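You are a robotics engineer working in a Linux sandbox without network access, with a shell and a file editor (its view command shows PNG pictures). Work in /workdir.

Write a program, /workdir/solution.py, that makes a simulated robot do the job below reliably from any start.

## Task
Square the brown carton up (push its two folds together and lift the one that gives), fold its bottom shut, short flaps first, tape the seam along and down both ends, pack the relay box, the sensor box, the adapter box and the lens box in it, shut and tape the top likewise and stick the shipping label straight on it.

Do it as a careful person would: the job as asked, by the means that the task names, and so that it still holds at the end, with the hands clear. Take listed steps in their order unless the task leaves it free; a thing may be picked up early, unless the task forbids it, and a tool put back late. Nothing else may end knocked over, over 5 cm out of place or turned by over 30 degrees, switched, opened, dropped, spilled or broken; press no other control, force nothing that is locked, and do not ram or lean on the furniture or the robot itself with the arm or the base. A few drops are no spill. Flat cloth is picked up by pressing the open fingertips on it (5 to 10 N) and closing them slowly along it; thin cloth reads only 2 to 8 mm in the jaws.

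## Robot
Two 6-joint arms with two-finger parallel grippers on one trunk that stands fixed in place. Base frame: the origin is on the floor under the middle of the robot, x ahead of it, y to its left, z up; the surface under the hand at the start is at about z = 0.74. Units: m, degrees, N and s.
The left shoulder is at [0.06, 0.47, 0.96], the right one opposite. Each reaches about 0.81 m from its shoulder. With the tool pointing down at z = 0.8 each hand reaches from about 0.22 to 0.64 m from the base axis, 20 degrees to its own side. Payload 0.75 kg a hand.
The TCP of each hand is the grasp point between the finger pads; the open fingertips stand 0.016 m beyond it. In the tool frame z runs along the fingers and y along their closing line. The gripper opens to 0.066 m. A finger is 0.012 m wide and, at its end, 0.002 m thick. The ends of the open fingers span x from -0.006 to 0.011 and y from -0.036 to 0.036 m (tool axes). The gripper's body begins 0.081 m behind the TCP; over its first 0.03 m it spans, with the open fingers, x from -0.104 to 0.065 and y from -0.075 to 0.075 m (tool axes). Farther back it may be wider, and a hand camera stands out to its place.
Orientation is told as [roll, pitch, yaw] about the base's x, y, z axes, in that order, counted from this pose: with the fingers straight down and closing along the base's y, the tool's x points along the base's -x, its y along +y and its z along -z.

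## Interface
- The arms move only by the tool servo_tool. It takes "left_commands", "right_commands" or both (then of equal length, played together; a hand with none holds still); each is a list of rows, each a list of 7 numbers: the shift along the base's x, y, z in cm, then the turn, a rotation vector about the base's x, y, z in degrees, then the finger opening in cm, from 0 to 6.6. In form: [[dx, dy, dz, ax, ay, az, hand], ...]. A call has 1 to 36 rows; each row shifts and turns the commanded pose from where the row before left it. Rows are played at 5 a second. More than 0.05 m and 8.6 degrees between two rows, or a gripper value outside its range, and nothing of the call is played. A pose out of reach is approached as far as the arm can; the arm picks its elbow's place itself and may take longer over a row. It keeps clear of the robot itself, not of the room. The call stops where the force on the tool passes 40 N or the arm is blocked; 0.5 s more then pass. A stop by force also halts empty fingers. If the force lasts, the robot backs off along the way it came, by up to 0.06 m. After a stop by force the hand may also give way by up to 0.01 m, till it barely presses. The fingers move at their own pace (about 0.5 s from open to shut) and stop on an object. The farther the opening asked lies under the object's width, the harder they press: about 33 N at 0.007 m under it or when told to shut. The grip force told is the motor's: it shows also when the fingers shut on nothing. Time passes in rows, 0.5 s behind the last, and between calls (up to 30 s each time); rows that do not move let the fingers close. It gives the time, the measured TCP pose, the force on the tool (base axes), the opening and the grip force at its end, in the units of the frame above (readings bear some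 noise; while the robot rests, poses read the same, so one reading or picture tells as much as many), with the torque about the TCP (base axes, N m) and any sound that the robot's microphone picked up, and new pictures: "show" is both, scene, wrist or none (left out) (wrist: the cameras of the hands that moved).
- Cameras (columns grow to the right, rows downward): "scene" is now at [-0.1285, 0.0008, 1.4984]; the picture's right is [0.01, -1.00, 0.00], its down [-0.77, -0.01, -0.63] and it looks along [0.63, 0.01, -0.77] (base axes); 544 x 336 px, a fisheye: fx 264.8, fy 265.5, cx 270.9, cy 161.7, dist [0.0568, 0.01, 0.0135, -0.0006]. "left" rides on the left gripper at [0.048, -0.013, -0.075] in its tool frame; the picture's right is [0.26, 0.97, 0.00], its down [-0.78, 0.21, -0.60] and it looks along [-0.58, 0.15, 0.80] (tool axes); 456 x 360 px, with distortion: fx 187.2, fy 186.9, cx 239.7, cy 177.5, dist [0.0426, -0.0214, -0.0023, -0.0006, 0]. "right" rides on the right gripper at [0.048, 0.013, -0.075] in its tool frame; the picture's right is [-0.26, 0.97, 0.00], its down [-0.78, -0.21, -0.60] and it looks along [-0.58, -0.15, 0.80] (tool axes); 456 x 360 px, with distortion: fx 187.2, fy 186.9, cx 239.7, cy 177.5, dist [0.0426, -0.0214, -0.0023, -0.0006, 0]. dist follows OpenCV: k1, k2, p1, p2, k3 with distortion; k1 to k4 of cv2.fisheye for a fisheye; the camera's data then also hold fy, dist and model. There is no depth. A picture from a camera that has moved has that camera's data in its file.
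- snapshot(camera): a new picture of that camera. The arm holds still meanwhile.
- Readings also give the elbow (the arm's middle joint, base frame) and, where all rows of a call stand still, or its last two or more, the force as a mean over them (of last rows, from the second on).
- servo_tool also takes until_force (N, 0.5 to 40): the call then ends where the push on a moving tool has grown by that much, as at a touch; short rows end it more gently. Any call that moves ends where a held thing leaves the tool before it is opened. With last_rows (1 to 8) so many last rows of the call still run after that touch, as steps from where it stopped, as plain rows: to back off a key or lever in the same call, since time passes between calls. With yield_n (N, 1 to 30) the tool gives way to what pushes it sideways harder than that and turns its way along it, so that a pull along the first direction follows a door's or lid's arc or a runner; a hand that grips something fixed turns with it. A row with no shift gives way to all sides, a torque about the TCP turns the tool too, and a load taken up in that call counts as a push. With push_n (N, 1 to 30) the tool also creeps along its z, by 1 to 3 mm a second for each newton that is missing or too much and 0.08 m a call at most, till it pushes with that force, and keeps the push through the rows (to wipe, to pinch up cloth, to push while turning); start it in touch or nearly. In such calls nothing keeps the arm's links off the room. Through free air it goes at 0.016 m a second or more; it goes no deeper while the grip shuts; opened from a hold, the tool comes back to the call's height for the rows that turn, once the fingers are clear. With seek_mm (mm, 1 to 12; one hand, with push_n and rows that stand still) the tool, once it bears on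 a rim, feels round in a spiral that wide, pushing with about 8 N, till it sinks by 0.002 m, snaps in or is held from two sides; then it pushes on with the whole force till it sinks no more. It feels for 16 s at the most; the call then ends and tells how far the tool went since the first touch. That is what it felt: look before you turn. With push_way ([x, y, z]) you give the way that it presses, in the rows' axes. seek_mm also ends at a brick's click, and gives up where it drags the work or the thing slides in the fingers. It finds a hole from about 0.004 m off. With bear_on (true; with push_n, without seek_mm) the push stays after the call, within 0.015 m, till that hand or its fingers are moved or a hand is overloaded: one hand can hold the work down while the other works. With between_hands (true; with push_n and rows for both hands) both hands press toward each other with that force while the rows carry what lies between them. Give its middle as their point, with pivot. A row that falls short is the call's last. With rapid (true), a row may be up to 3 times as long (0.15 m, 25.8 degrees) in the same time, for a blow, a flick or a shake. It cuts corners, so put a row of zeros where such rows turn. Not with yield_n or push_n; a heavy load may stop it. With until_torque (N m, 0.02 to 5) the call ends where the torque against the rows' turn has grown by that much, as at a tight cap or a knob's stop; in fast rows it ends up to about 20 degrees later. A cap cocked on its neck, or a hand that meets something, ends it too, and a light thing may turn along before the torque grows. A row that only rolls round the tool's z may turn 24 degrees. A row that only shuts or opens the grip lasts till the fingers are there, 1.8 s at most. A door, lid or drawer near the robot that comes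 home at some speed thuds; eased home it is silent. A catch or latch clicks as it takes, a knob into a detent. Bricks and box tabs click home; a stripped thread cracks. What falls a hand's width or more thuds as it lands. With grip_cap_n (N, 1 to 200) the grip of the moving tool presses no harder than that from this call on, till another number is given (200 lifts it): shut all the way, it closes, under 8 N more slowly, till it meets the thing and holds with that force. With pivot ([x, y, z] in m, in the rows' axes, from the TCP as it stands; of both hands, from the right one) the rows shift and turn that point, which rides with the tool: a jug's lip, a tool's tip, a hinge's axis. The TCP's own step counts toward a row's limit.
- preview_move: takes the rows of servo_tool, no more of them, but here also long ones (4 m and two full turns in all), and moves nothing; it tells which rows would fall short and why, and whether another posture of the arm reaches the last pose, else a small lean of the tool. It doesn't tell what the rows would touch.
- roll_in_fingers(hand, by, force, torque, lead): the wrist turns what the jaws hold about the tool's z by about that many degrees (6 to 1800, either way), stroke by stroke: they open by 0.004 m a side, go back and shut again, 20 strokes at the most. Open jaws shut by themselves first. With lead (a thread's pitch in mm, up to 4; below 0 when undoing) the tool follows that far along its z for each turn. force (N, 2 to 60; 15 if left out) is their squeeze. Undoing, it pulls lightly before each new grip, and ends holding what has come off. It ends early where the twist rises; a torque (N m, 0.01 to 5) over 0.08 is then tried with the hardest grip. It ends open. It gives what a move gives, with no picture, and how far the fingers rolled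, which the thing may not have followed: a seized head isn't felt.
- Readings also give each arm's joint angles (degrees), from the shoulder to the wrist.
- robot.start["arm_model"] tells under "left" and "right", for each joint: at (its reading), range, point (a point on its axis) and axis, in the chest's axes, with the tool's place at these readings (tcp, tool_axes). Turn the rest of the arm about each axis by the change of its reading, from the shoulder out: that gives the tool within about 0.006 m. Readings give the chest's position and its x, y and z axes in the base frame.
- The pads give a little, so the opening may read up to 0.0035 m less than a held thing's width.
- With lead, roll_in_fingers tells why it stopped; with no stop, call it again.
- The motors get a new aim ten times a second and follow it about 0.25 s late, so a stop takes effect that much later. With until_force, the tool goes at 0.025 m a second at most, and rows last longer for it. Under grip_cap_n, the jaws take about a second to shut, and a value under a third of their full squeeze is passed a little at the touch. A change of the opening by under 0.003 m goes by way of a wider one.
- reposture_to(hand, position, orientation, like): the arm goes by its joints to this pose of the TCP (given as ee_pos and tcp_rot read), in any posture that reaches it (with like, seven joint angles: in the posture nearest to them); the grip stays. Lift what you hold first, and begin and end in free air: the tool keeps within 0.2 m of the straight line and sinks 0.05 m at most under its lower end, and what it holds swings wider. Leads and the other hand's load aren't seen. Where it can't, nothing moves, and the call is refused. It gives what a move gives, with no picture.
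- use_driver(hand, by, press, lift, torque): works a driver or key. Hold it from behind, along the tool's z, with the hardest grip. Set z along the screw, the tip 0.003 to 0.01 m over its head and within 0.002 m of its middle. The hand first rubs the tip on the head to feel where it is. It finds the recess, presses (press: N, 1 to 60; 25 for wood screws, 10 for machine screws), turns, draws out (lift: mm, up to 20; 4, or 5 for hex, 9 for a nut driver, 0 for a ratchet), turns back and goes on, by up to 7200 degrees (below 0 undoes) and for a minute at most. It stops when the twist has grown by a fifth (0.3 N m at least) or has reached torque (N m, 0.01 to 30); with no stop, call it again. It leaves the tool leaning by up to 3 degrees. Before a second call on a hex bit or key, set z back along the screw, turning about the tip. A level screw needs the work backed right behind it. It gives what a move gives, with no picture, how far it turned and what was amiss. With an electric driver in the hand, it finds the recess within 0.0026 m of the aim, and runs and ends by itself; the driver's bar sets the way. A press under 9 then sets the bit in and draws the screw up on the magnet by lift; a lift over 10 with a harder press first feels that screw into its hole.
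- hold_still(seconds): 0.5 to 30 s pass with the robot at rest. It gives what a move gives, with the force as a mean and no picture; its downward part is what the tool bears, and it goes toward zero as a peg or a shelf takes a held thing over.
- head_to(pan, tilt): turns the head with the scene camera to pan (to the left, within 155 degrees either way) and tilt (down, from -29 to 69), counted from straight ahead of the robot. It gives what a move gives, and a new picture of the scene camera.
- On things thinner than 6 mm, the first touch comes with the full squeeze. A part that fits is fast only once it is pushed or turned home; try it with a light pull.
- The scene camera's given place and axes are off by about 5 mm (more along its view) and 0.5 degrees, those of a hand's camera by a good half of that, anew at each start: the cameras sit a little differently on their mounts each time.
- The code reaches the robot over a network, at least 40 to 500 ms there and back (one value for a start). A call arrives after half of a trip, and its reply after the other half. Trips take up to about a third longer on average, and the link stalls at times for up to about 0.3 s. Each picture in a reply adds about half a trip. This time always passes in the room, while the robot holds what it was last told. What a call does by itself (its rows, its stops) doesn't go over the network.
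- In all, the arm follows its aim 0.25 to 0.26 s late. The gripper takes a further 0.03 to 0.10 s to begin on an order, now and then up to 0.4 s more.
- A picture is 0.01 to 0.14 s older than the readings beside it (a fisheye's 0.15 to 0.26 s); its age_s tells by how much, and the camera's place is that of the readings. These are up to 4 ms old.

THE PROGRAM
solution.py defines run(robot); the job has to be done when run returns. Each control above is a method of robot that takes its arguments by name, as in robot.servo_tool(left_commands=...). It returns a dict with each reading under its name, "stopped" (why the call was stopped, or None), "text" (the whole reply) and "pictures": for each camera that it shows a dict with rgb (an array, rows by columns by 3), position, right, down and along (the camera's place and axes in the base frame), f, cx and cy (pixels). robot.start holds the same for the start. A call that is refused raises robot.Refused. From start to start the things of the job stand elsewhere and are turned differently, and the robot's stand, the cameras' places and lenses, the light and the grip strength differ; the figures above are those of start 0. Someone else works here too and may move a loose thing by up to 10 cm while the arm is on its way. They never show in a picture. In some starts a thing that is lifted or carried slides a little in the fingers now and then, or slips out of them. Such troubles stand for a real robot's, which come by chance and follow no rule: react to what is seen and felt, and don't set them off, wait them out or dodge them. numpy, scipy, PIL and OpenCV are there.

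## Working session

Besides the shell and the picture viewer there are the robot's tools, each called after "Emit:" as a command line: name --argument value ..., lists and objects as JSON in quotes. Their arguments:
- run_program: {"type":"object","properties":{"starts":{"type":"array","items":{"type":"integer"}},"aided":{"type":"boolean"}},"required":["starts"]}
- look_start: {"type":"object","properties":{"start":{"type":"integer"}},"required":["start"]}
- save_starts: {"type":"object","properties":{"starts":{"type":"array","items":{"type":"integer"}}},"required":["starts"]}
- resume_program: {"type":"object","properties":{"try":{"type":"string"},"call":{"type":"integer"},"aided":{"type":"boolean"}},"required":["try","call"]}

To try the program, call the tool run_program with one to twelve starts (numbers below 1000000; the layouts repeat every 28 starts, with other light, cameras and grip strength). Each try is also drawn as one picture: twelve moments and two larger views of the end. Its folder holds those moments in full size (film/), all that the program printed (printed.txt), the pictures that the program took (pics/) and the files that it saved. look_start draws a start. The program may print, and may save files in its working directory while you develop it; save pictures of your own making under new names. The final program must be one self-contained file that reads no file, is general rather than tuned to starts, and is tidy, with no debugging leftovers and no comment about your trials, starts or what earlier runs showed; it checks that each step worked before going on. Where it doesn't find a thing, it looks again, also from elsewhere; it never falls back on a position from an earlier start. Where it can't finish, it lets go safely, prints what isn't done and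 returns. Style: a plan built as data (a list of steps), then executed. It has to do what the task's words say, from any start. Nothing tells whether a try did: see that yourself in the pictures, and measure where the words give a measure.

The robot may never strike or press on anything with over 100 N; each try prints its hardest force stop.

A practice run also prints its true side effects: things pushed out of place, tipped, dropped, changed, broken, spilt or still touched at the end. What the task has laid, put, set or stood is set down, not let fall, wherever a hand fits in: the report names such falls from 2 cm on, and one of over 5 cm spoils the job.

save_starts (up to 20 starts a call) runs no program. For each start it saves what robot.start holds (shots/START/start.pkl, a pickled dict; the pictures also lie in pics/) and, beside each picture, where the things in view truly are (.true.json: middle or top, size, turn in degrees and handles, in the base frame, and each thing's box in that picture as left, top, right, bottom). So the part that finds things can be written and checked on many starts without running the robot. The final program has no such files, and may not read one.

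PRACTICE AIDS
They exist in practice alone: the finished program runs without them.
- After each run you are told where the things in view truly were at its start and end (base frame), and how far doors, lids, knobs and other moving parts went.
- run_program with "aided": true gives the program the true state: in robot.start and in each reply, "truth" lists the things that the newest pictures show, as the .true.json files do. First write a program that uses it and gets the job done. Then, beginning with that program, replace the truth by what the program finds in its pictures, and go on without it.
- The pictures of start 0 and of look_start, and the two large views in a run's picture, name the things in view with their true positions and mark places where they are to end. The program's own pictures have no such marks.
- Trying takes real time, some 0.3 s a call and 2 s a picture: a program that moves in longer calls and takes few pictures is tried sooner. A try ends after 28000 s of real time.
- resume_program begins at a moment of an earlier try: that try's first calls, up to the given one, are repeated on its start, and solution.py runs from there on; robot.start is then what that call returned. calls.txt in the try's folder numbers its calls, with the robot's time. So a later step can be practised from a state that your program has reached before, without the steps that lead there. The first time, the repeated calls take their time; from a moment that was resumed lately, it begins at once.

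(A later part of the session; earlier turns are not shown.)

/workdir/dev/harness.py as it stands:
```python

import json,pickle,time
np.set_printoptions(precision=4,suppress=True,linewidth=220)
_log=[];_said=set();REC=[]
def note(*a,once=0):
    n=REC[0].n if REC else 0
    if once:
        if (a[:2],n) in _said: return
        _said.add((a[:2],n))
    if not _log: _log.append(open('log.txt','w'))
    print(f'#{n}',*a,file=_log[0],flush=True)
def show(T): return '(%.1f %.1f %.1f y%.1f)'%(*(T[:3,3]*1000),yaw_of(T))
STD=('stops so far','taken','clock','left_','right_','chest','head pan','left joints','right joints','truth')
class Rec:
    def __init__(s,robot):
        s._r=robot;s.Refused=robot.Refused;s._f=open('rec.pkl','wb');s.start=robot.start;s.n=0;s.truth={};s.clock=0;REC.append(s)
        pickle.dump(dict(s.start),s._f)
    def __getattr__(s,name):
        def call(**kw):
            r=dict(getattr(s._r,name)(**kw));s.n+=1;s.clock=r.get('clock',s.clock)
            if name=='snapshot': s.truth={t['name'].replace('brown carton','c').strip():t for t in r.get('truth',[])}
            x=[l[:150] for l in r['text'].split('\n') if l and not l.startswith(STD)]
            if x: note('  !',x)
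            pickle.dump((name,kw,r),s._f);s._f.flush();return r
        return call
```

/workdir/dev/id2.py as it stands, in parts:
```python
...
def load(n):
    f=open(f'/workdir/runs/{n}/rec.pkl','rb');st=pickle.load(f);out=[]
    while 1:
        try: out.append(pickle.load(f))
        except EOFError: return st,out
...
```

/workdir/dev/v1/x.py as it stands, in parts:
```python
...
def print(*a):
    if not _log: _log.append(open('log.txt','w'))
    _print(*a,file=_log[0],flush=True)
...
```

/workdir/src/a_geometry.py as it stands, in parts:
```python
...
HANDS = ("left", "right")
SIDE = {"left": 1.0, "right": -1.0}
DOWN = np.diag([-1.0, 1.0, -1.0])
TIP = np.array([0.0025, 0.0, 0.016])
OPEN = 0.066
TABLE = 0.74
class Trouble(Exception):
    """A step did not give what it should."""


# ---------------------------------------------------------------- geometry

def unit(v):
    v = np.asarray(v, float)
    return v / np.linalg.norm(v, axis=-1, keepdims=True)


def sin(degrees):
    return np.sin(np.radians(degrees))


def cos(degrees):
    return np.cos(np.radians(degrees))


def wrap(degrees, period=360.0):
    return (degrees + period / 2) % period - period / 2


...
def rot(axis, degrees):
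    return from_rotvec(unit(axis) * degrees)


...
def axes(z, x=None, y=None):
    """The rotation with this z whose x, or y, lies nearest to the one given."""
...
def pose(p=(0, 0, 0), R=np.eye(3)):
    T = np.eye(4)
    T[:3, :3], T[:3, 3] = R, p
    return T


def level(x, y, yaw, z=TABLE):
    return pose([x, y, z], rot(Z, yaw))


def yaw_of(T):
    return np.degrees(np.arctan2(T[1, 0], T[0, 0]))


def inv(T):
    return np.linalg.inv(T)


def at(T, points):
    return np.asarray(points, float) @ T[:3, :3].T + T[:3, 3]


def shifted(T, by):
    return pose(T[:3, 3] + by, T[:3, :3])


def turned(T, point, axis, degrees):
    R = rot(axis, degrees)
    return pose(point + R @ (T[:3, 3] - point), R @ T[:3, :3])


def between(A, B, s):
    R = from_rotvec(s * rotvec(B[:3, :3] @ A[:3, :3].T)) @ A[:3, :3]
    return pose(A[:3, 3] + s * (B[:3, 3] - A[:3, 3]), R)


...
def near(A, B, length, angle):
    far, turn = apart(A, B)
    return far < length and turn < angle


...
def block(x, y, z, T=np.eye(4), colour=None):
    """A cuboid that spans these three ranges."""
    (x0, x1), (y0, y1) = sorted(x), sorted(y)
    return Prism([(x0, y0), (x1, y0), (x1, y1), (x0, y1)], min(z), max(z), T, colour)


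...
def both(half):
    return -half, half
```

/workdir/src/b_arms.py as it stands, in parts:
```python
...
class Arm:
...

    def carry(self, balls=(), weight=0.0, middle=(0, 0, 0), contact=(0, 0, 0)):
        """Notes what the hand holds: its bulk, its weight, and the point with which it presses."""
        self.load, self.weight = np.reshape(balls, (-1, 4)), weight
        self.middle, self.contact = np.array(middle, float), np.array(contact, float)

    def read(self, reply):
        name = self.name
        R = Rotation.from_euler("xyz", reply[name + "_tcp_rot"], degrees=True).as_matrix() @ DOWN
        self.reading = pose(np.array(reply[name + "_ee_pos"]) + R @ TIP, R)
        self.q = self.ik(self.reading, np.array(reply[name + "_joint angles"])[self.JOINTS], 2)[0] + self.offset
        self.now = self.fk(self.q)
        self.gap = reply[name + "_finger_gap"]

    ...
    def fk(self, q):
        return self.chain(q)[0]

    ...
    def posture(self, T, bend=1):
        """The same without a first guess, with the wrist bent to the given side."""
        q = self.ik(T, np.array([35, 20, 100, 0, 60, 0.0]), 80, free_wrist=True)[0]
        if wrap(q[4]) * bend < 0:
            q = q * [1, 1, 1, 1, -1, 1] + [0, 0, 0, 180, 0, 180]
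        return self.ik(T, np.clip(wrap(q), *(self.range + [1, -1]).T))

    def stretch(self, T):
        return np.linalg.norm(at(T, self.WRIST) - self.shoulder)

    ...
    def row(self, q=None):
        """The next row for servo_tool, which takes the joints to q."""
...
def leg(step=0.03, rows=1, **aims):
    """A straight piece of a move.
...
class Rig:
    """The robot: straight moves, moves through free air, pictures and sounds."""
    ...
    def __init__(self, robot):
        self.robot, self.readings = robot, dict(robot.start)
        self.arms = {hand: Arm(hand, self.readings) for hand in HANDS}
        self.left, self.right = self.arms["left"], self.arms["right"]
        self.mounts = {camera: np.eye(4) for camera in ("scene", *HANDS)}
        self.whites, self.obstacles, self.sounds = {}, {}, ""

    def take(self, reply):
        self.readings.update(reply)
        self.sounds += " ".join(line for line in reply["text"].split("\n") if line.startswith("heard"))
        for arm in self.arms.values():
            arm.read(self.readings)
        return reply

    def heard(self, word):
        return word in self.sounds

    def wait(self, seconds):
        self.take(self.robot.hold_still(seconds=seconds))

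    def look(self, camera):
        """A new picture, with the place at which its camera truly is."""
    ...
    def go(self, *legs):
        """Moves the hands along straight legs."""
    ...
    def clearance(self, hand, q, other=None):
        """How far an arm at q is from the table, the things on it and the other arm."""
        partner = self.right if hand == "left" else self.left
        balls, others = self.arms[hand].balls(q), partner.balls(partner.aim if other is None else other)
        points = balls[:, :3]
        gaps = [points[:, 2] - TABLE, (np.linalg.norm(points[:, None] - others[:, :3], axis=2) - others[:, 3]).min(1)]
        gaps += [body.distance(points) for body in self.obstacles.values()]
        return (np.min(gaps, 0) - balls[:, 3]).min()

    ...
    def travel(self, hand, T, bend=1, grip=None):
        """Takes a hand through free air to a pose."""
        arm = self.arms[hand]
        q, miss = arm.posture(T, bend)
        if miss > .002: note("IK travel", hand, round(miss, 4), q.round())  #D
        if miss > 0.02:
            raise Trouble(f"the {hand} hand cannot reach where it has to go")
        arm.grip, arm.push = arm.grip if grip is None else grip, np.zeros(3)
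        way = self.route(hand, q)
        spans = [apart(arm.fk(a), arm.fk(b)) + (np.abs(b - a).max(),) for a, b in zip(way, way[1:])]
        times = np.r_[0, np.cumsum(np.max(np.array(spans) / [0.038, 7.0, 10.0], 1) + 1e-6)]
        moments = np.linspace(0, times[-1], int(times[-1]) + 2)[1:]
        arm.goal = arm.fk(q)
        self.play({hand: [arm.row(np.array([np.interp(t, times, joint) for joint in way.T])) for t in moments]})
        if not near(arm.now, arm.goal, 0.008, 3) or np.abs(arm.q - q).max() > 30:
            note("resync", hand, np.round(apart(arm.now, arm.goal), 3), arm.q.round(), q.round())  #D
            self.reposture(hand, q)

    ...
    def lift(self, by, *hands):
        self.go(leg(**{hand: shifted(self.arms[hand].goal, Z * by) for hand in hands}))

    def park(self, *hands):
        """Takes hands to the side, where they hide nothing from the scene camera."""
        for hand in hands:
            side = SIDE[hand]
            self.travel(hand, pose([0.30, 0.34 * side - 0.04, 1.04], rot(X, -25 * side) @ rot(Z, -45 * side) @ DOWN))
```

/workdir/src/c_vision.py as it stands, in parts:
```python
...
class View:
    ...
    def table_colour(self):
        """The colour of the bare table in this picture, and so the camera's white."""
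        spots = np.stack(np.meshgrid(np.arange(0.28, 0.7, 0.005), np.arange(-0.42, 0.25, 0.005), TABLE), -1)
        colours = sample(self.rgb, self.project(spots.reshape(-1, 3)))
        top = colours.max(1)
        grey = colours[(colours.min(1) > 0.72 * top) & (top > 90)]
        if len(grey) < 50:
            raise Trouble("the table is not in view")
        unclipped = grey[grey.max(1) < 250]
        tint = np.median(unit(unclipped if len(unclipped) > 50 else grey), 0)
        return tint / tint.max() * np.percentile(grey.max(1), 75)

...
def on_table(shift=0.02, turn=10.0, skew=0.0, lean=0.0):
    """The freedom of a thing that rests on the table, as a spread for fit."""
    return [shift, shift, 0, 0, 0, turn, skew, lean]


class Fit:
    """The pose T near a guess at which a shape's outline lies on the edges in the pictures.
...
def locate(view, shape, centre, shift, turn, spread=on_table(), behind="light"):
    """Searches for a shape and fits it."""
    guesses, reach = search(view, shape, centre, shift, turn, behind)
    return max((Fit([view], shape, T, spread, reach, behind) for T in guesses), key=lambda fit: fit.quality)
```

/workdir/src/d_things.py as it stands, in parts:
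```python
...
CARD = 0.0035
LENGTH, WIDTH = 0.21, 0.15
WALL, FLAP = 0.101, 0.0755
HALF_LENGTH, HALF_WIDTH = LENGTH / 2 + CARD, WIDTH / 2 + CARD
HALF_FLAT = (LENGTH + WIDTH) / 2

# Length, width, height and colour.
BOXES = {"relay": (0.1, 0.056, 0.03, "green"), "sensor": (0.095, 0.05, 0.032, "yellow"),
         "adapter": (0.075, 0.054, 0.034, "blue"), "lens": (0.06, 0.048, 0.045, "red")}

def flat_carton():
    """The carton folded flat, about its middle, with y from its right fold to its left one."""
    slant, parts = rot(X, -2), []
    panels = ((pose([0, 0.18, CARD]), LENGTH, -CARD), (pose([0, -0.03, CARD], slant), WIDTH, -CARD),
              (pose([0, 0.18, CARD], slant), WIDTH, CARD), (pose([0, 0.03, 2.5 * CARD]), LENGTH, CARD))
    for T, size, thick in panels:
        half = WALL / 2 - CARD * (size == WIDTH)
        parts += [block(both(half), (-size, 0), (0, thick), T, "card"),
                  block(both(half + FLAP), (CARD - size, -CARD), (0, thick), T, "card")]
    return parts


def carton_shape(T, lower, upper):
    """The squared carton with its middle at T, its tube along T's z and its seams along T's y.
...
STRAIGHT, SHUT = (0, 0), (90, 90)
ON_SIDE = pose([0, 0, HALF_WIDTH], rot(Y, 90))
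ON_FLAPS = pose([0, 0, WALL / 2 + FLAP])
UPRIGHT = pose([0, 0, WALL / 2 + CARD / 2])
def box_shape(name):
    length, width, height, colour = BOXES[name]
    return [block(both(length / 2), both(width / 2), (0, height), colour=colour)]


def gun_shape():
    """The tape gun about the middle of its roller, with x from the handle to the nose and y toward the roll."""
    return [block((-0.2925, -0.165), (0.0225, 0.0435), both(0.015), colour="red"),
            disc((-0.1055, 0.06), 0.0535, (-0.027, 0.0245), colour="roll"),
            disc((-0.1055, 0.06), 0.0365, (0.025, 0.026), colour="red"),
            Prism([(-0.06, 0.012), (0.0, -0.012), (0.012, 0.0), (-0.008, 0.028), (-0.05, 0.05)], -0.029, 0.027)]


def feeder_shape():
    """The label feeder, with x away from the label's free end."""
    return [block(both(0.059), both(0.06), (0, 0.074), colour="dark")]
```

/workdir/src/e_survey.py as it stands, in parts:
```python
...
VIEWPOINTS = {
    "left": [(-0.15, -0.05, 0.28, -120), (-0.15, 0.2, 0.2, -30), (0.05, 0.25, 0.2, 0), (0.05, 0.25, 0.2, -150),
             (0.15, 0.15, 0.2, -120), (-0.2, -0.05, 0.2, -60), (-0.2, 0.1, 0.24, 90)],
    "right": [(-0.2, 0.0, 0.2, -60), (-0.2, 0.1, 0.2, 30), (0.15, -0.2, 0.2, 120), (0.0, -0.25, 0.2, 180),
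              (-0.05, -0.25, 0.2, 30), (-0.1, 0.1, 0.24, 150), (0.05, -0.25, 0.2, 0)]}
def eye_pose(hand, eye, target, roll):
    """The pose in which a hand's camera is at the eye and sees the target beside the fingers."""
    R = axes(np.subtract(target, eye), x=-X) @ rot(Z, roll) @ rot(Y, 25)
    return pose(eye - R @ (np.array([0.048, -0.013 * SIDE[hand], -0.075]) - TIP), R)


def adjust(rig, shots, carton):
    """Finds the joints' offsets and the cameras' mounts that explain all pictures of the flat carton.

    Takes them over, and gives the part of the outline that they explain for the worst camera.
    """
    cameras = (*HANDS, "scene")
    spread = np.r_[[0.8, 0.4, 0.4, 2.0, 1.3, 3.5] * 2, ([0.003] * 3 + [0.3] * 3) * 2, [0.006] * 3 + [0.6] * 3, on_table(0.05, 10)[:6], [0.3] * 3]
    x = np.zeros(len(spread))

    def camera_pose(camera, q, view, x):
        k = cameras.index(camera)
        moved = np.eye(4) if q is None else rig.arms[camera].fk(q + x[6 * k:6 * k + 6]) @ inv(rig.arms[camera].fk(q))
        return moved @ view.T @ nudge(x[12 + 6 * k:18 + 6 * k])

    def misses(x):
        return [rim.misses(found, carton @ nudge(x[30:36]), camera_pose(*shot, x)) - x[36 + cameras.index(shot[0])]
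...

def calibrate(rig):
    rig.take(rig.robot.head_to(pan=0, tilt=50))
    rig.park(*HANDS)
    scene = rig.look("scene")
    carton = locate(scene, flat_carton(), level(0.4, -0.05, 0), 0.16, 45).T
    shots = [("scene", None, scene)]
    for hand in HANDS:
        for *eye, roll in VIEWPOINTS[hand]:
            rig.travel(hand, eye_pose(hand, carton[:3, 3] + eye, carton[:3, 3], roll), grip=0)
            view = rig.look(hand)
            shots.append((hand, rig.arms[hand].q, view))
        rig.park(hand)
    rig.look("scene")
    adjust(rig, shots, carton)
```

View /workdir/view/a.png

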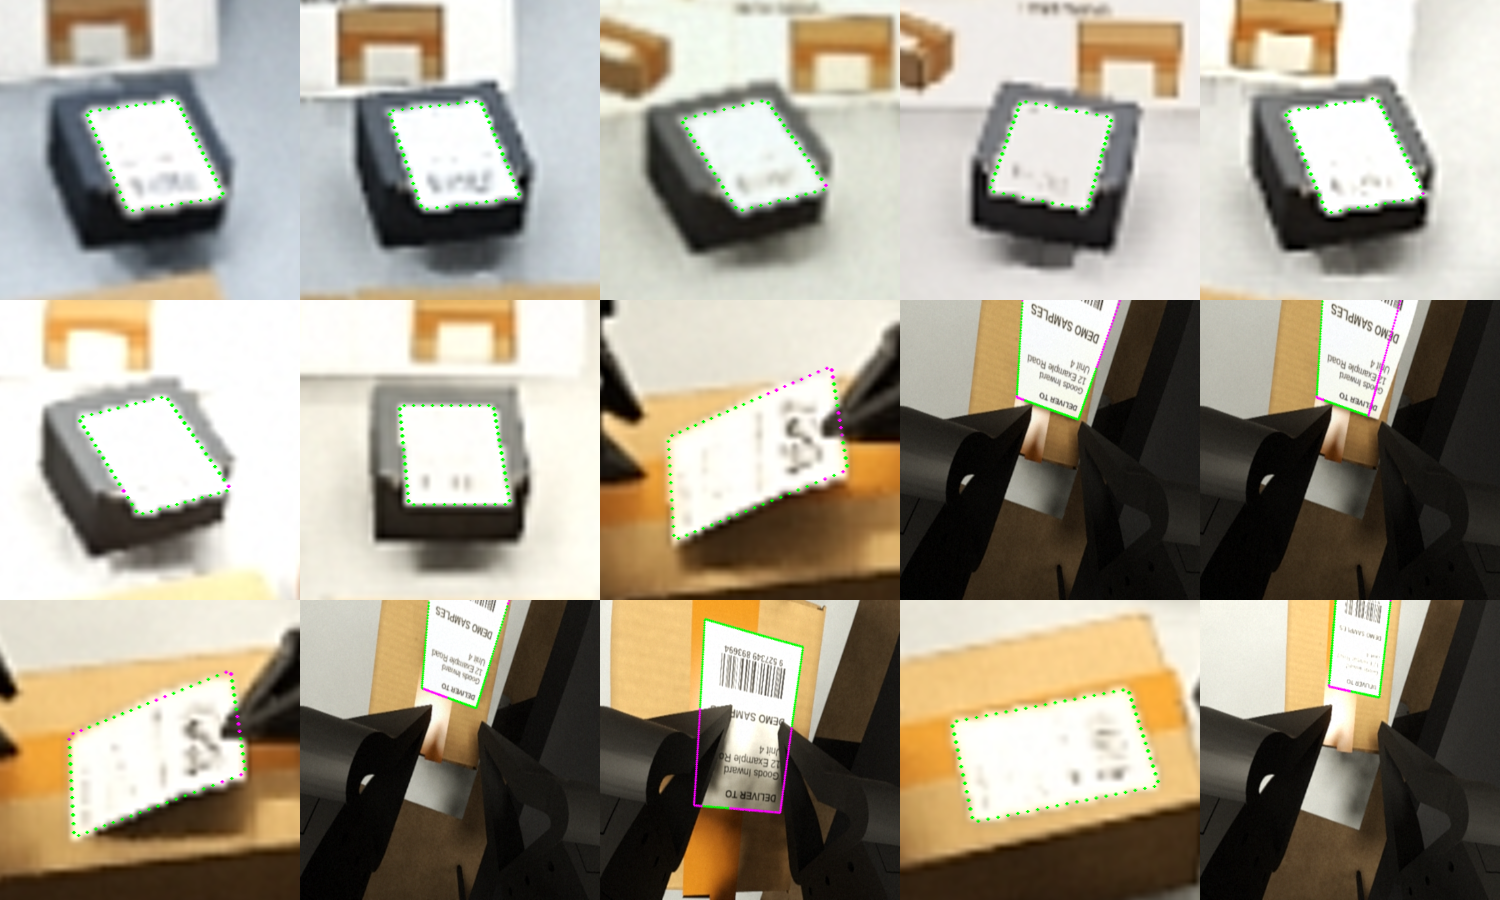

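```bash
cd /workdir && python3 - <<'E'
import re
def sub(f,a,b,n=1):
    s=open(f).read();assert a in s,(f,a);open(f,'w').write(s.replace(a,b) if n==0 else s.replace(a,b,n))
sub('src/a_geometry.py','''    """A step did not give what it should."""
''','''    """A step did not give what it should."""


def expect(holds, otherwise):
    if not holds:
        raise Trouble(otherwise)
''')
sub('src/b_arms.py','''    def carry(self, balls=(), weight=0.0, middle=(0, 0, 0), contact=(0, 0, 0)):
        """Notes what the hand holds: its bulk, its weight, and the point with which it presses."""
        self.load, self.weight = np.reshape(balls, (-1, 4)), weight
''','''    def carry(self, thing=None, balls=(), weight=0.0, middle=(0, 0, 0), contact=(0, 0, 0)):
        """Notes what the hand holds: its bulk, its weight, and the point with which it presses."""
        self.holds, self.load, self.weight = thing, np.reshape(balls, (-1, 4)), weight
''')
sub('src/b_arms.py','self.whites, self.obstacles, self.sounds = {}, {}, ""','self.whites, self.things, self.sounds = {}, [], ""')
sub('src/b_arms.py','''        gaps += [body.distance(points) for body in self.obstacles.values()]
''','''        gaps += [thing.distance(points) for thing in self.things if thing is not self.arms[hand].holds]
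''')
sub('src/b_arms.py','''        if miss > 0.02:
            raise Trouble(f"the {hand} hand cannot reach where it has to go")
''','''        expect(miss < 0.02, f"the {hand} hand cannot reach where it has to go")
''')
sub('src/c_vision.py','''        if len(grey) < 50:
            raise Trouble("the table is not in view")
''','''        expect(len(grey) > 50, "the table is not in view")
''')
sub('src/d_things.py','''def flat_carton():
    """The carton folded flat, about its middle, with y from its right fold to its left one."""
    slant, parts = rot(X, -2), []
    panels = ((pose([0, 0.18, CARD]), LENGTH, -CARD), (pose([0, -0.03, CARD], slant), WIDTH, -CARD),
              (pose([0, 0.18, CARD], slant), WIDTH, CARD), (pose([0, 0.03, 2.5 * CARD]), LENGTH, CARD))
''','''def flat_carton(opening=2.0):
    """The carton folded flat, or opened by some degrees, with y from its right fold to its left one."""
    slant, left, parts = rot(X, -opening), np.array([0, HALF_FLAT, CARD]), []
    panels = ((pose(left), LENGTH, -CARD), (pose(left - LENGTH * Y, slant), WIDTH, -CARD),
              (pose(left, slant), WIDTH, CARD), (pose(left - WIDTH * slant[:, 1]), LENGTH, CARD))
''')
s=open('src/d_things.py').read();i=s.index('def feeder_shape')
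open('src/d_things.py','w').write(s[:i]+'''def label_shape():
    """The label, with x from the end that overhangs its feeder to the other."""
    return [block(both(LABEL / 2), both(0.038), (-0.0003, 0), colour="white")]


class Thing:
    """Something on the table: its shape, its pose T when last seen, and how it is looked for."""

    def __init__(self, name, shape, T, quality, turn, behind="light", bulk=()):
        self.name, self.shape, self.T, self.bulk = name, shape, T, list(bulk)
        self.quality, self.turn, self.behind, self.spread = quality, turn, behind, on_table()

    def distance(self, points):
        points = at(inv(self.T), points)
        return np.min([body.distance(points) for body in self.shape + self.bulk], 0)


class Carton(Thing):
    """The carton, whose shape changes from step to step. Its pose is level and on the table."""

    def __init__(self):
        super().__init__("carton", flat_carton(), level(0.4, -0.05, 0), 0.55, 45)
        self.stance = self.lower = self.upper = None

    def become(self, stance, lower, upper):
        self.stance, self.lower, self.upper = stance, lower, upper
        self.shape, self.quality = carton_shape(stance, lower, upper), 0.62
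        self.spread = on_table(lean=5) if stance is ON_SIDE else on_table(skew=2)

    def flaps(self, long, short):
        self.become(self.stance, self.lower, (long, short))

    @property
    def hinges(self):
        """The frame in the middle of the upper end, level with the long flaps' hinges."""
        return self.T @ self.stance @ pose([0, 0, WALL / 2])

    @property
    def top(self):
        """The same on the surface of the shut flaps."""
        return self.hinges @ pose([0, 0, CARD / 2])


''')
sub('src/d_things.py','HALF_FLAT = (LENGTH + WIDTH) / 2\n','HALF_FLAT = (LENGTH + WIDTH) / 2\nLABEL, FEEDER = 0.114, 0.075\n')

s=open('src/e_survey.py').read();i=s.index('def calibrate')
s=s[:i].replace('''    spread = np.r_[[0.8, 0.4, 0.4, 2.0, 1.3, 3.5] * 2, ([0.003] * 3 + [0.3] * 3) * 2, [0.006] * 3 + [0.6] * 3, on_table(0.05, 10)[:6], [0.3] * 3]
''','''    joints, hand_mount, head_mount = [0.8, 0.4, 0.4, 2.0, 1.3, 3.5], [0.003] * 3 + [0.3] * 3, [0.006] * 3 + [0.6] * 3
    spread = np.r_[joints * 2, hand_mount * 2, head_mount, on_table(0.05, 10)[:6], [0.3] * 3]
''')
s=s.replace('def adjust(rig, shots, carton):','def adjust(rig, shots, carton):')
s+='''class Job(Rig):
    """The robot with what it knows of the things of the job."""

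    def __init__(self, robot):
        super().__init__(robot)
        feeder = block((-0.033, 0.085), both(0.06), (-FEEDER, 0))
        self.carton = Carton()
        self.gun = Thing("tape gun", gun_shape(), level(0.6, -0.33, 0, TABLE + 0.029), 0.5, 40)
        self.label = Thing("label", label_shape(), level(0.64, -0.1, 0, TABLE + FEEDER), 0.6, 45, None, [feeder])
        self.boxes = {name: Thing(name + " box", box_shape(name), level(0.5, 0.1, 0), 0.42, 90) for name in BOXES}
        self.gun_place = self.gun_grip = None
        self.spots = []

    def free_hands(self):
        return [hand for hand in HANDS if self.arms[hand].holds is None]

    def outlooks(self, thing, cameras):
        """Pictures in which a thing may show: as the robot stands, with the hands aside, and from above it."""
        yield [self.look(camera) for camera in cameras]
        note("look again for", thing.name)  #D
        for hand in self.free_hands():
            self.lift(0.05, hand)
            self.park(hand)
        yield [self.look("scene")]
        for hand in sorted(self.free_hands(), key=lambda hand: -SIDE[hand] * thing.T[1, 3])[:1]:
            target = thing.T[:3, 3]
            self.travel(hand, eye_pose(hand, target + [-0.14, 0.1 * SIDE[hand], 0.34], target, 0), grip=OPEN)
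            yield [self.look(hand)]

    def find(self, thing, *cameras):
        """Looks where a thing is now, and gives its pose."""
        wide = 0.13 if thing in self.things else 0.22
        for views in self.outlooks(thing, cameras or ["scene"]):
            guesses = [locate(view, thing.shape, thing.T, shift, turn, thing.spread, thing.behind).T
                       for view in views for shift, turn in ((0.015, 6), (wide, thing.turn))]
            fits = [Fit(views, thing.shape, T, thing.spread, 6 if len(views) > 1 else 3, thing.behind) for T in guesses]
            best = max(fits, key=lambda fit: fit.count * fit.quality)
            seen(thing, best)  #D
            if best.quality >= thing.quality:
                thing.T = best.T
                self.things += [thing] * (thing not in self.things)
                return thing.T
        raise Trouble(f"the {thing.name} is not to be seen as it should be")

    def approach(self, thing, hover, *cameras):
        """Has hover take the hands near a thing, till a new look finds it where it was before they came."""
        for _ in range(4):
            before = thing.T
            hover(before)
            if near(before, self.find(thing, *cameras), 0.015, 10):
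                return thing.T
            note("MOVED", thing.name)  #D
        raise Trouble(f"the {thing.name} does not stay in one place")


def calibrate(job):
    """Learns how the joints and the cameras truly sit, from pictures of the flat carton."""
    job.take(job.robot.head_to(pan=0, tilt=50))
    job.park(*HANDS)
    carton = job.find(job.carton)
    shots = [("scene", None, job.look("scene"))]
    for hand in HANDS:
        for *eye, roll in VIEWPOINTS[hand]:
            T = eye_pose(hand, carton[:3, 3] + eye, carton[:3, 3], roll)
            if job.arms[hand].posture(T)[1] < 0.01:
                job.travel(hand, T, grip=OPEN)
                view = job.look(hand)
                shots.append((hand, job.arms[hand].q, view))
        job.park(hand)
    expect(near(carton, job.find(job.carton), 0.004, 1.5), "the carton was moved meanwhile")
    expect(adjust(job, shots, carton) > 0.6, "the cameras do not agree with each other")


def find_all(job):
    for thing in (job.carton, job.gun, job.label, *job.boxes.values()):
        job.find(thing)


'''
open('src/e_survey.py','w').write(s)
E
cat > src/f_carton.py <<'E'
# ---------------------------------------------------------------- squaring and turning the carton

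def fingertips(T, hand, y, z, lean):
    """The pose in which a hand, leaning outward, has the inner edge of its fingertips at a point beside T."""
    out = Y * SIDE[hand]
    return T @ pose([0, y, z], axes(-Z * cos(lean) - out * sin(lean), x=out)) @ pose([0.0085, 0, 0])


def hover_over_flat(job, T, y):
    for hand in HANDS:
        job.travel(hand, fingertips(T, hand, y * SIDE[hand], 0.075, 20), grip=0.035)


def room_for_squaring(job):
    """The place near the robot where the flat carton, and the fingers at its folds, are clear of other things."""
    outline = [(x, y * HALF_FLAT, 0.005, 0.008) for x in np.linspace(-0.125, 0.125, 9) for y in (-1, 1)]
    outline += [(0.125, y, 0.005, 0.008) for y in np.linspace(-HALF_FLAT, HALF_FLAT, 13)]
    fingers = [(x, y * (HALF_FLAT + 0.02), 0.025, 0.02) for x in (-0.02, 0.02) for y in (-1, 1)]
    balls, others = np.array(outline + fingers), [thing for thing in job.things if thing is not job.carton]

    def cost(place):
        x, y, yaw = place
        gaps = np.min([thing.distance(at(level(*place), balls[:, :3])) for thing in others], 0) - balls[:, 3]
        return 8 * max(0, -gaps.min()) + abs(x - 0.385) + 0.5 * abs(y + 0.05) + 0.002 * abs(yaw)

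    places = itertools.product(np.arange(0.345, 0.42, 0.01), np.arange(-0.16, 0.0, 0.006), range(-12, 13, 4))
    return level(*min(places, key=cost))


def slide_flat(job):
    """Slides the flat carton under the fingertips of both hands to where there is room at its folds."""
    def touch(T, height, force=0, **more):
        poses = {hand: fingertips(T, hand, 0.11 * SIDE[hand], height, 20) for hand in HANDS}
        return leg(**poses, left_push=-force * Z, right_push=-force * Z, **more)

    goal = room_for_squaring(job)
    for _ in range(3):
        if near(job.carton.T, goal, 0.008, 3):
            return
        start = job.approach(job.carton, lambda T: hover_over_flat(job, T, 0.11))
        job.go(touch(start, 0.025), touch(start, 0.013, 4, rows=3),
               *[touch(between(start, goal, s), 0.013, 4, step=0.01) for s in (0.25, 0.5, 0.75, 1)],
               touch(goal, 0.013, rows=2), touch(goal, 0.075))
        job.find(job.carton)
    expect(near(job.carton.T, goal, 0.02, 8), "the flat carton does not slide")


def square_up(job):
    """Pushes the two folds together, lifts the right one, and swings the walls past upright so that they stay."""
    carton = job.carton
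    slide_flat(job)
    T = job.approach(carton, lambda T: hover_over_flat(job, T, HALF_FLAT + 0.01))

    def squeeze(left, right, lift=0.0, **more):
        return leg(left=fingertips(T, "left", HALF_FLAT - left, 0.002, 20),
                   right=fingertips(T, "right", right - HALF_FLAT, 0.008 + lift, 20), **more)

    def fold(angle, radius, slid=0.08, lean=10):
        return fingertips(T, "right", HALF_FLAT - LENGTH - slid - radius * cos(angle), CARD + radius * sin(angle), lean)

    def swing(angle, radius, slid, preload, left_lean, right_lean):
        return leg(0.008, left=fingertips(T, "left", HALF_FLAT - preload - slid, 0.002, left_lean),
                   right=fold(angle, radius, slid, right_lean))

    job.go(squeeze(-0.01, -0.01, step=0.015), squeeze(-0.004, -0.004, rows=2), squeeze(0.014, 0.014, step=0.004),
           squeeze(0.014, 0.018, 0.012, step=0.004), squeeze(0.013, 0.02, 0.025, step=0.004),
           swing(18, 0.142, 0, 0.009, 20, 20), swing(28, 0.144, 0, 0.006, 20, 20))
    view = job.look("scene")
    flat, opened = (locate(view, flat_carton(opening), T, 0.02, 6).count for opening in (2, 25))
    note("flat/opened", flat, opened, truth("c left wall", "now"))  #D
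    expect(opened > flat, "the fold did not give")
    job.go(swing(40, 0.147, 0.02, 0.004, 25, 20), swing(50, 0.148, 0.04, 0.004, 30, 18),
           swing(60, 0.149, 0.06, 0.004, 35, 15), swing(70, 0.149, 0.08, 0.004, 40, 12),
           swing(80, 0.148, 0.08, 0.004, 45, 10), swing(83, 0.14, 0.08, 0.004, 45, 10))
    left = job.left.goal
    job.go(leg(left=shifted(left, T[:3, :3] @ [0, 0.06, 0.06])), leg(left=shifted(left, T[:3, :3] @ [0, 0.13, 0.2])))
    job.go(*[leg(0.008, right=fold(angle, 0.142)) for angle in (90, 100, 110, 120, 130, 134)])
    job.wait(10)
    job.go(*[leg(0.015, right=fold(angle, 0.146)) for angle in (130, 120, 110, 100, 90)], leg(right=fold(90, 0.2)))
    carton.T = T @ pose([0, -0.005, 0])
    carton.become(ON_SIDE, STRAIGHT, STRAIGHT)
    job.find(carton)


def turn_over(job, angle, goal, hold, closing, tilts, lifts):
    """Squeezes the carton between both hands at its short walls, turns it away from the robot and sets it down.

    The hands hold at a point of its tube's axis, their fingers closing along the given line.
    They tilt against the turn, so that the wrists can follow.
    """
    carton = job.carton
    corners = np.vstack([body.corners for body in carton_shape(np.eye(4), carton.lower, carton.upper)])

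    def hands(start, s, lift, gap):
        T = between(start, goal, s) @ pose(R=rot(Y, angle * s) @ carton.stance[:3, :3])
        T[2, 3] += TABLE + lift - at(T, corners)[:, 2].min()
        tilt, aims = np.interp(s, [0, 1], tilts), {}
        for hand, side in SIDE.items():
            R = axes(rot(closing, tilt * side) @ (-side * Y), y=closing * side)
            edge = 0.006 * R[:, 0] * np.sign(R[1, 0] * side) * min(1, abs(tilt) / 5)
            aims[hand] = T @ pose(hold + side * (HALF_LENGTH + max(gap, -0.001)) * Y + edge, R)
            aims[hand + "_push"] = -side * T[:3, 1] * (8 if gap < 0 else 0)
        return aims

    def hover(T):
        for hand, grip in (("left", 0.045), ("right", 0)):
            job.travel(hand, shifted(hands(T, 0, 0, 0.03)[hand], 0.08 * Z), grip=grip)

    T = job.approach(carton, hover)
    job.go(leg(**hands(T, 0, 0, 0.025)), leg(0.01, **hands(T, 0, 0, 0.003)), leg(rows=4, **hands(T, 0, 0, -1)))
    shares = np.linspace(0, 1, angle // 10 + 1)
    job.go(*[leg(0.015 if s == 0 else 0.03, **hands(T, s, np.interp(s, [0, 0.5, 1], lifts), -1)) for s in shares])
    job.go(leg(0.015, **hands(T, 1, 0.008, -1)), leg(0.005, **hands(T, 1, -0.001, -1)),
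           leg(rows=3, **hands(T, 1, -0.001, 0.004)), leg(**hands(T, 1, 0.01, 0.035)), leg(**hands(T, 1, 0.12, 0.05)))
    carton.T = goal


def stand_bottom_up(job):
    turn_over(job, 90, level(0.36, -0.05, 10), -0.015 * Z, Z, (30, 0), (0.015, 0.015, 0.015))
    job.carton.become(ON_FLAPS, STRAIGHT, STRAIGHT)
    job.find(job.carton)


def turn_upright(job):
    turn_over(job, 180, level(0.36, -0.02, 6), -0.028 * Z, -X, (42, -42), (0.03, 0.08, 0.03))
    job.carton.become(UPRIGHT, SHUT, STRAIGHT)
    job.find(job.carton)


# ---------------------------------------------------------------- the flaps

def on_flap(hinge, angle, radius, off):
    """A point off the outside of a flap that has turned inward by an angle about a hinge, given from the middle."""
    out = unit(hinge * np.array([1, 1, 0]))
    return hinge + radius * (Z * cos(angle) - out * sin(angle)) + off * (out * cos(angle) + Z * sin(angle))


def reached(job, within, *hands):
    return all(near(job.arms[hand].now, job.arms[hand].goal, within, 8) for hand in hands)


def spread_long_flaps(job):
    """Bends both long flaps outward, so that they leave room for a hand."""
    def hands(angle, off, up=0.0):
        return {hand: job.carton.hinges @ pose(on_flap(-side * WIDTH / 2 * X, angle, 0.052, off) + up * Z,
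                                               axes([0, -0.55 * side, -0.83], x=-side * Y))
                for hand, side in SIDE.items()}

    def hover(_):
        for hand in HANDS:
            job.travel(hand, hands(0, -0.025, 0.08)[hand], grip=0)

    job.approach(job.carton, hover)
    job.go(leg(**hands(0, -0.025)), leg(0.008, **hands(0, -0.0055)),
           *[leg(**hands(angle, -0.0055)) for angle in np.linspace(0, -75, 9)[1:]])
    expect(reached(job, 0.025, *HANDS), "the long flaps do not bend outward")
    job.go(leg(**hands(-50, -0.0055)), leg(**hands(-25, -0.015)), leg(**hands(-20, -0.03)), leg(**hands(-20, -0.03, 0.08)))
    job.carton.flaps(-26, 0)
    job.park(*HANDS)
    job.find(job.carton)


def fold_short_flaps(job, beyond):
    """Bends both short flaps in, well past level, and holds them so that they stay nearly shut."""
    def hands(angle, off=0.0055, up=0.0):
        lean = np.interp(angle, [0, 90, beyond], [25, 15, 3])
        return {hand: job.carton.hinges @ pose(on_flap(side * LENGTH / 2 * Y - CARD * Z, angle, 0.036, off) + up * Z,
                                               rot(X, -side * lean) @ DOWN) for hand, side in SIDE.items()}

    def hover(_):
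        for hand in HANDS:
            job.travel(hand, hands(0, 0.035, 0.06)[hand], grip=0)

    job.approach(job.carton, hover)
    job.go(leg(**hands(0, 0.03)), leg(0.01, **hands(0, 0.008)), *[leg(**hands(a)) for a in range(10, 91, 10)],
           *[leg(**hands(angle, 0.004)) for angle in np.linspace(90, beyond, 7)[1:]])
    expect(reached(job, 0.02, *HANDS), "the short flaps do not bend in")
    job.wait(6)
    job.go(*[leg(**hands(angle)) for angle in (beyond - 20, 105, 90)], leg(**hands(90, 0.11)))
    job.carton.flaps(job.carton.upper[0], 76)


def steady(job, y=0.085):
    """The left hand sets one finger on each long flap and holds them, and the carton, down."""
    T = job.carton.top @ pose([0, y, 0], rot(X, -42) @ rot(Z, -90) @ DOWN)
    job.go(leg(left=shifted(T, 0.05 * Z), left_grip=OPEN), leg(left=shifted(T, 0.01 * Z)),
           leg(rows=3, left=shifted(T, 0.004 * Z), left_push=-8 * Z))
    job.left.carry(job.carton)


def fold_long_flaps(job):
    """Shuts the long flaps over the short ones; the left hand ends holding them down.

    The right hand keeps the short flaps down while the left pinches the far flap and rolls it in.
    Then the right pushes the near flap shut, which takes the far one along.
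    """
    carton, rest = job.carton, job.carton.upper[0]

    def pinch(angle, y=0.087):
        return carton.hinges @ pose([WIDTH / 2, y, 0], rot(Y, -angle)) @ pose([CARD / 2, 0, 0.052], axes(-Y, x=Z))

    def holder(z, x=-0.008):
        return carton.hinges @ pose([x, 0, z], DOWN)

    def pusher(angle, off=None, up=0.0, tilt=None):
        tilt = np.interp(angle, [-30, 0, 50, 90], [6, 27, 35, 28]) if tilt is None else tilt
        point = on_flap(-WIDTH / 2 * X, angle, 0.06 - 0.013 * angle / 90, off or 0.008 - 0.003 * angle / 90)
        return carton.hinges @ pose(point + [0, 0.035, up], rot(Y, -tilt)) @ pose(0.031 * X, rot(X, 35) @ rot(Z, 90) @ DOWN)

    def hover(_):
        job.travel("left", shifted(pinch(rest, 0.17), 0.01 * Z), grip=0.05)
        job.travel("right", holder(0.11), grip=OPEN)

    job.approach(carton, hover)
    job.go(leg(left=pinch(rest, 0.15), right=holder(0.1)), leg(left=pinch(rest), right=holder(0.03)),
           leg(0.01, right=holder(-0.018)), leg(rows=4, left_grip=0))
    expect(0.001 < job.left.gap < 0.008, "the far flap is not between the fingers")
    job.go(*[leg(rows=2 if a == rest else 1, left=pinch(a), left_push=-4 * Z) for a in np.linspace(rest, 66, 11)])
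    job.go(leg(0.01, right=holder(0)), leg(right=holder(0.05, -0.018)), leg(right=holder(0.1, -0.018), right_grip=0.06),
           leg(right=pusher(rest, 0.02, 0.05)), leg(right=pusher(rest, 0.02)), leg(0.01, right=pusher(rest)),
           *[leg(right=pusher(angle)) for angle in np.linspace(rest, 90, 12)[1:]])
    job.go(leg(rows=2, left_grip=0.012), leg(0.015, left=pinch(66, 0.14)), leg(right=pusher(90, tilt=0), right_push=-6 * Z))
    expect(reached(job, 0.018, "right"), "the long flaps do not shut")
    job.go(leg(left=shifted(job.left.goal, 0.04 * Z), left_grip=OPEN))
    steady(job)
    job.go(leg(right=shifted(job.right.goal, 0.08 * Z - 0.06 * Y)))
    carton.flaps(*SHUT)
    job.park("right")
    job.find(carton)


E
cat > src/g_tape.py <<'E'
# ---------------------------------------------------------------- the tape gun

GUN_WEIGHT = 2.8
GUN_BALLS = np.array([[-0.005, 0.005, 0, 0.028], [-0.045, 0.02, 0, 0.035], [-0.1055, 0.06, 0, 0.056], [-0.27, 0.033, 0, 0.025]])


def on_handle(pitch, x=-0.181, z=-0.016):
    """The pose of the right hand on the gun's handle."""
    return pose([x, 0.032, z], rot(Y, -pitch) @ rot(Z, 180) @ DOWN)


def on_its_nose(place, angle, **grip):
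    """The same where the gun has been raised by an angle about its nose, pivoting between the fingertips."""
    return turned(place, at(place, [0.012, 0, -0.029]), place[:3, 1], angle) @ on_handle(5 + angle, **grip)


def hold_gun(job, grip, weight=GUN_WEIGHT):
    """Notes the pose of the hand on the gun."""
    job.gun_grip, gun = grip, inv(grip)
    balls = np.c_[at(gun, GUN_BALLS[:, :3]), GUN_BALLS[:, 3]]
    job.right.carry(job.gun, balls, weight, at(gun, [-0.11, 0.04, 0]), gun[:3, 3])


def check_gun(job):
    """Looks how the gun sits in the fingers."""
    expect(0.017 < job.right.gap < 0.028, "the tape gun is not in the fingers")
    view, spread = job.look("right"), [0.01, 0.0015, 0.006, 1.5, 4, 1.5, 0, 0]
    usual = pose([-0.181, 0.033, -0.012]) @ on_handle(51, 0, 0) @ pose()
    usual[:3, 3] = -0.181, 0.033, -0.012
    fits = [Fit([view], job.gun.shape, job.right.now @ inv(grip), spread, 30, None, grip[:3, 3])
            for grip in (usual, job.gun_grip)]
    best = max(fits, key=lambda fit: fit.count)
    held(job, best)  #D
    expect(best.quality > 0.4, "the tape gun does not sit in the fingers as it should")
    hold_gun(job, inv(best.T) @ job.right.now)


def take_gun(job):
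    """Grips the handle and raises the gun on its nose, till the handle's end bears on the gripper."""
    if job.right.holds is job.gun:
        return
    job.find(job.gun)
    place = job.approach(job.gun, lambda T: job.travel("right", shifted(on_its_nose(T, 0), 0.08 * Z), grip=0.045))
    job.go(leg(right=shifted(on_its_nose(place, 0), 0.06 * Z)), leg(0.02, right=on_its_nose(place, 0)),
           leg(rows=4, right_grip=0))
    expect(0.017 < job.right.gap < 0.028, "the tape gun's handle was missed")
    job.gun_place = place if job.gun_place is None else job.gun_place
    hold_gun(job, on_handle(52), GUN_WEIGHT / 2)
    job.go(*[leg(right=on_its_nose(place, angle)) for angle in np.linspace(0, 52, 8)[1:]])
    hold_gun(job, on_handle(52))
    job.lift(0.1, "right")
    check_gun(job)


def put_gun_back(job):
    if job.right.holds is not job.gun:
        return

    def raised(angle, up=0.0):
        return shifted(on_its_nose(job.gun_place, angle, x=job.gun_grip[0, 3] - 0.004, z=job.gun_grip[2, 3]), up * Z)

    job.travel("right", raised(47, 0.1))
    check_gun(job)
    job.go(leg(right=raised(47, 0.02)), leg(0.006, right=raised(47)))
    job.right.weight /= 2
    job.go(*[leg(right=raised(angle)) for angle in np.linspace(47, 0, 8)[1:]])
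    job.right.carry()
    job.go(leg(rows=3, right_grip=0.045), leg(right=raised(0, 0.1)))
    job.gun.T = job.gun_place
    job.park("right")
    job.find(job.gun)


def gun_over(y, z, lean):
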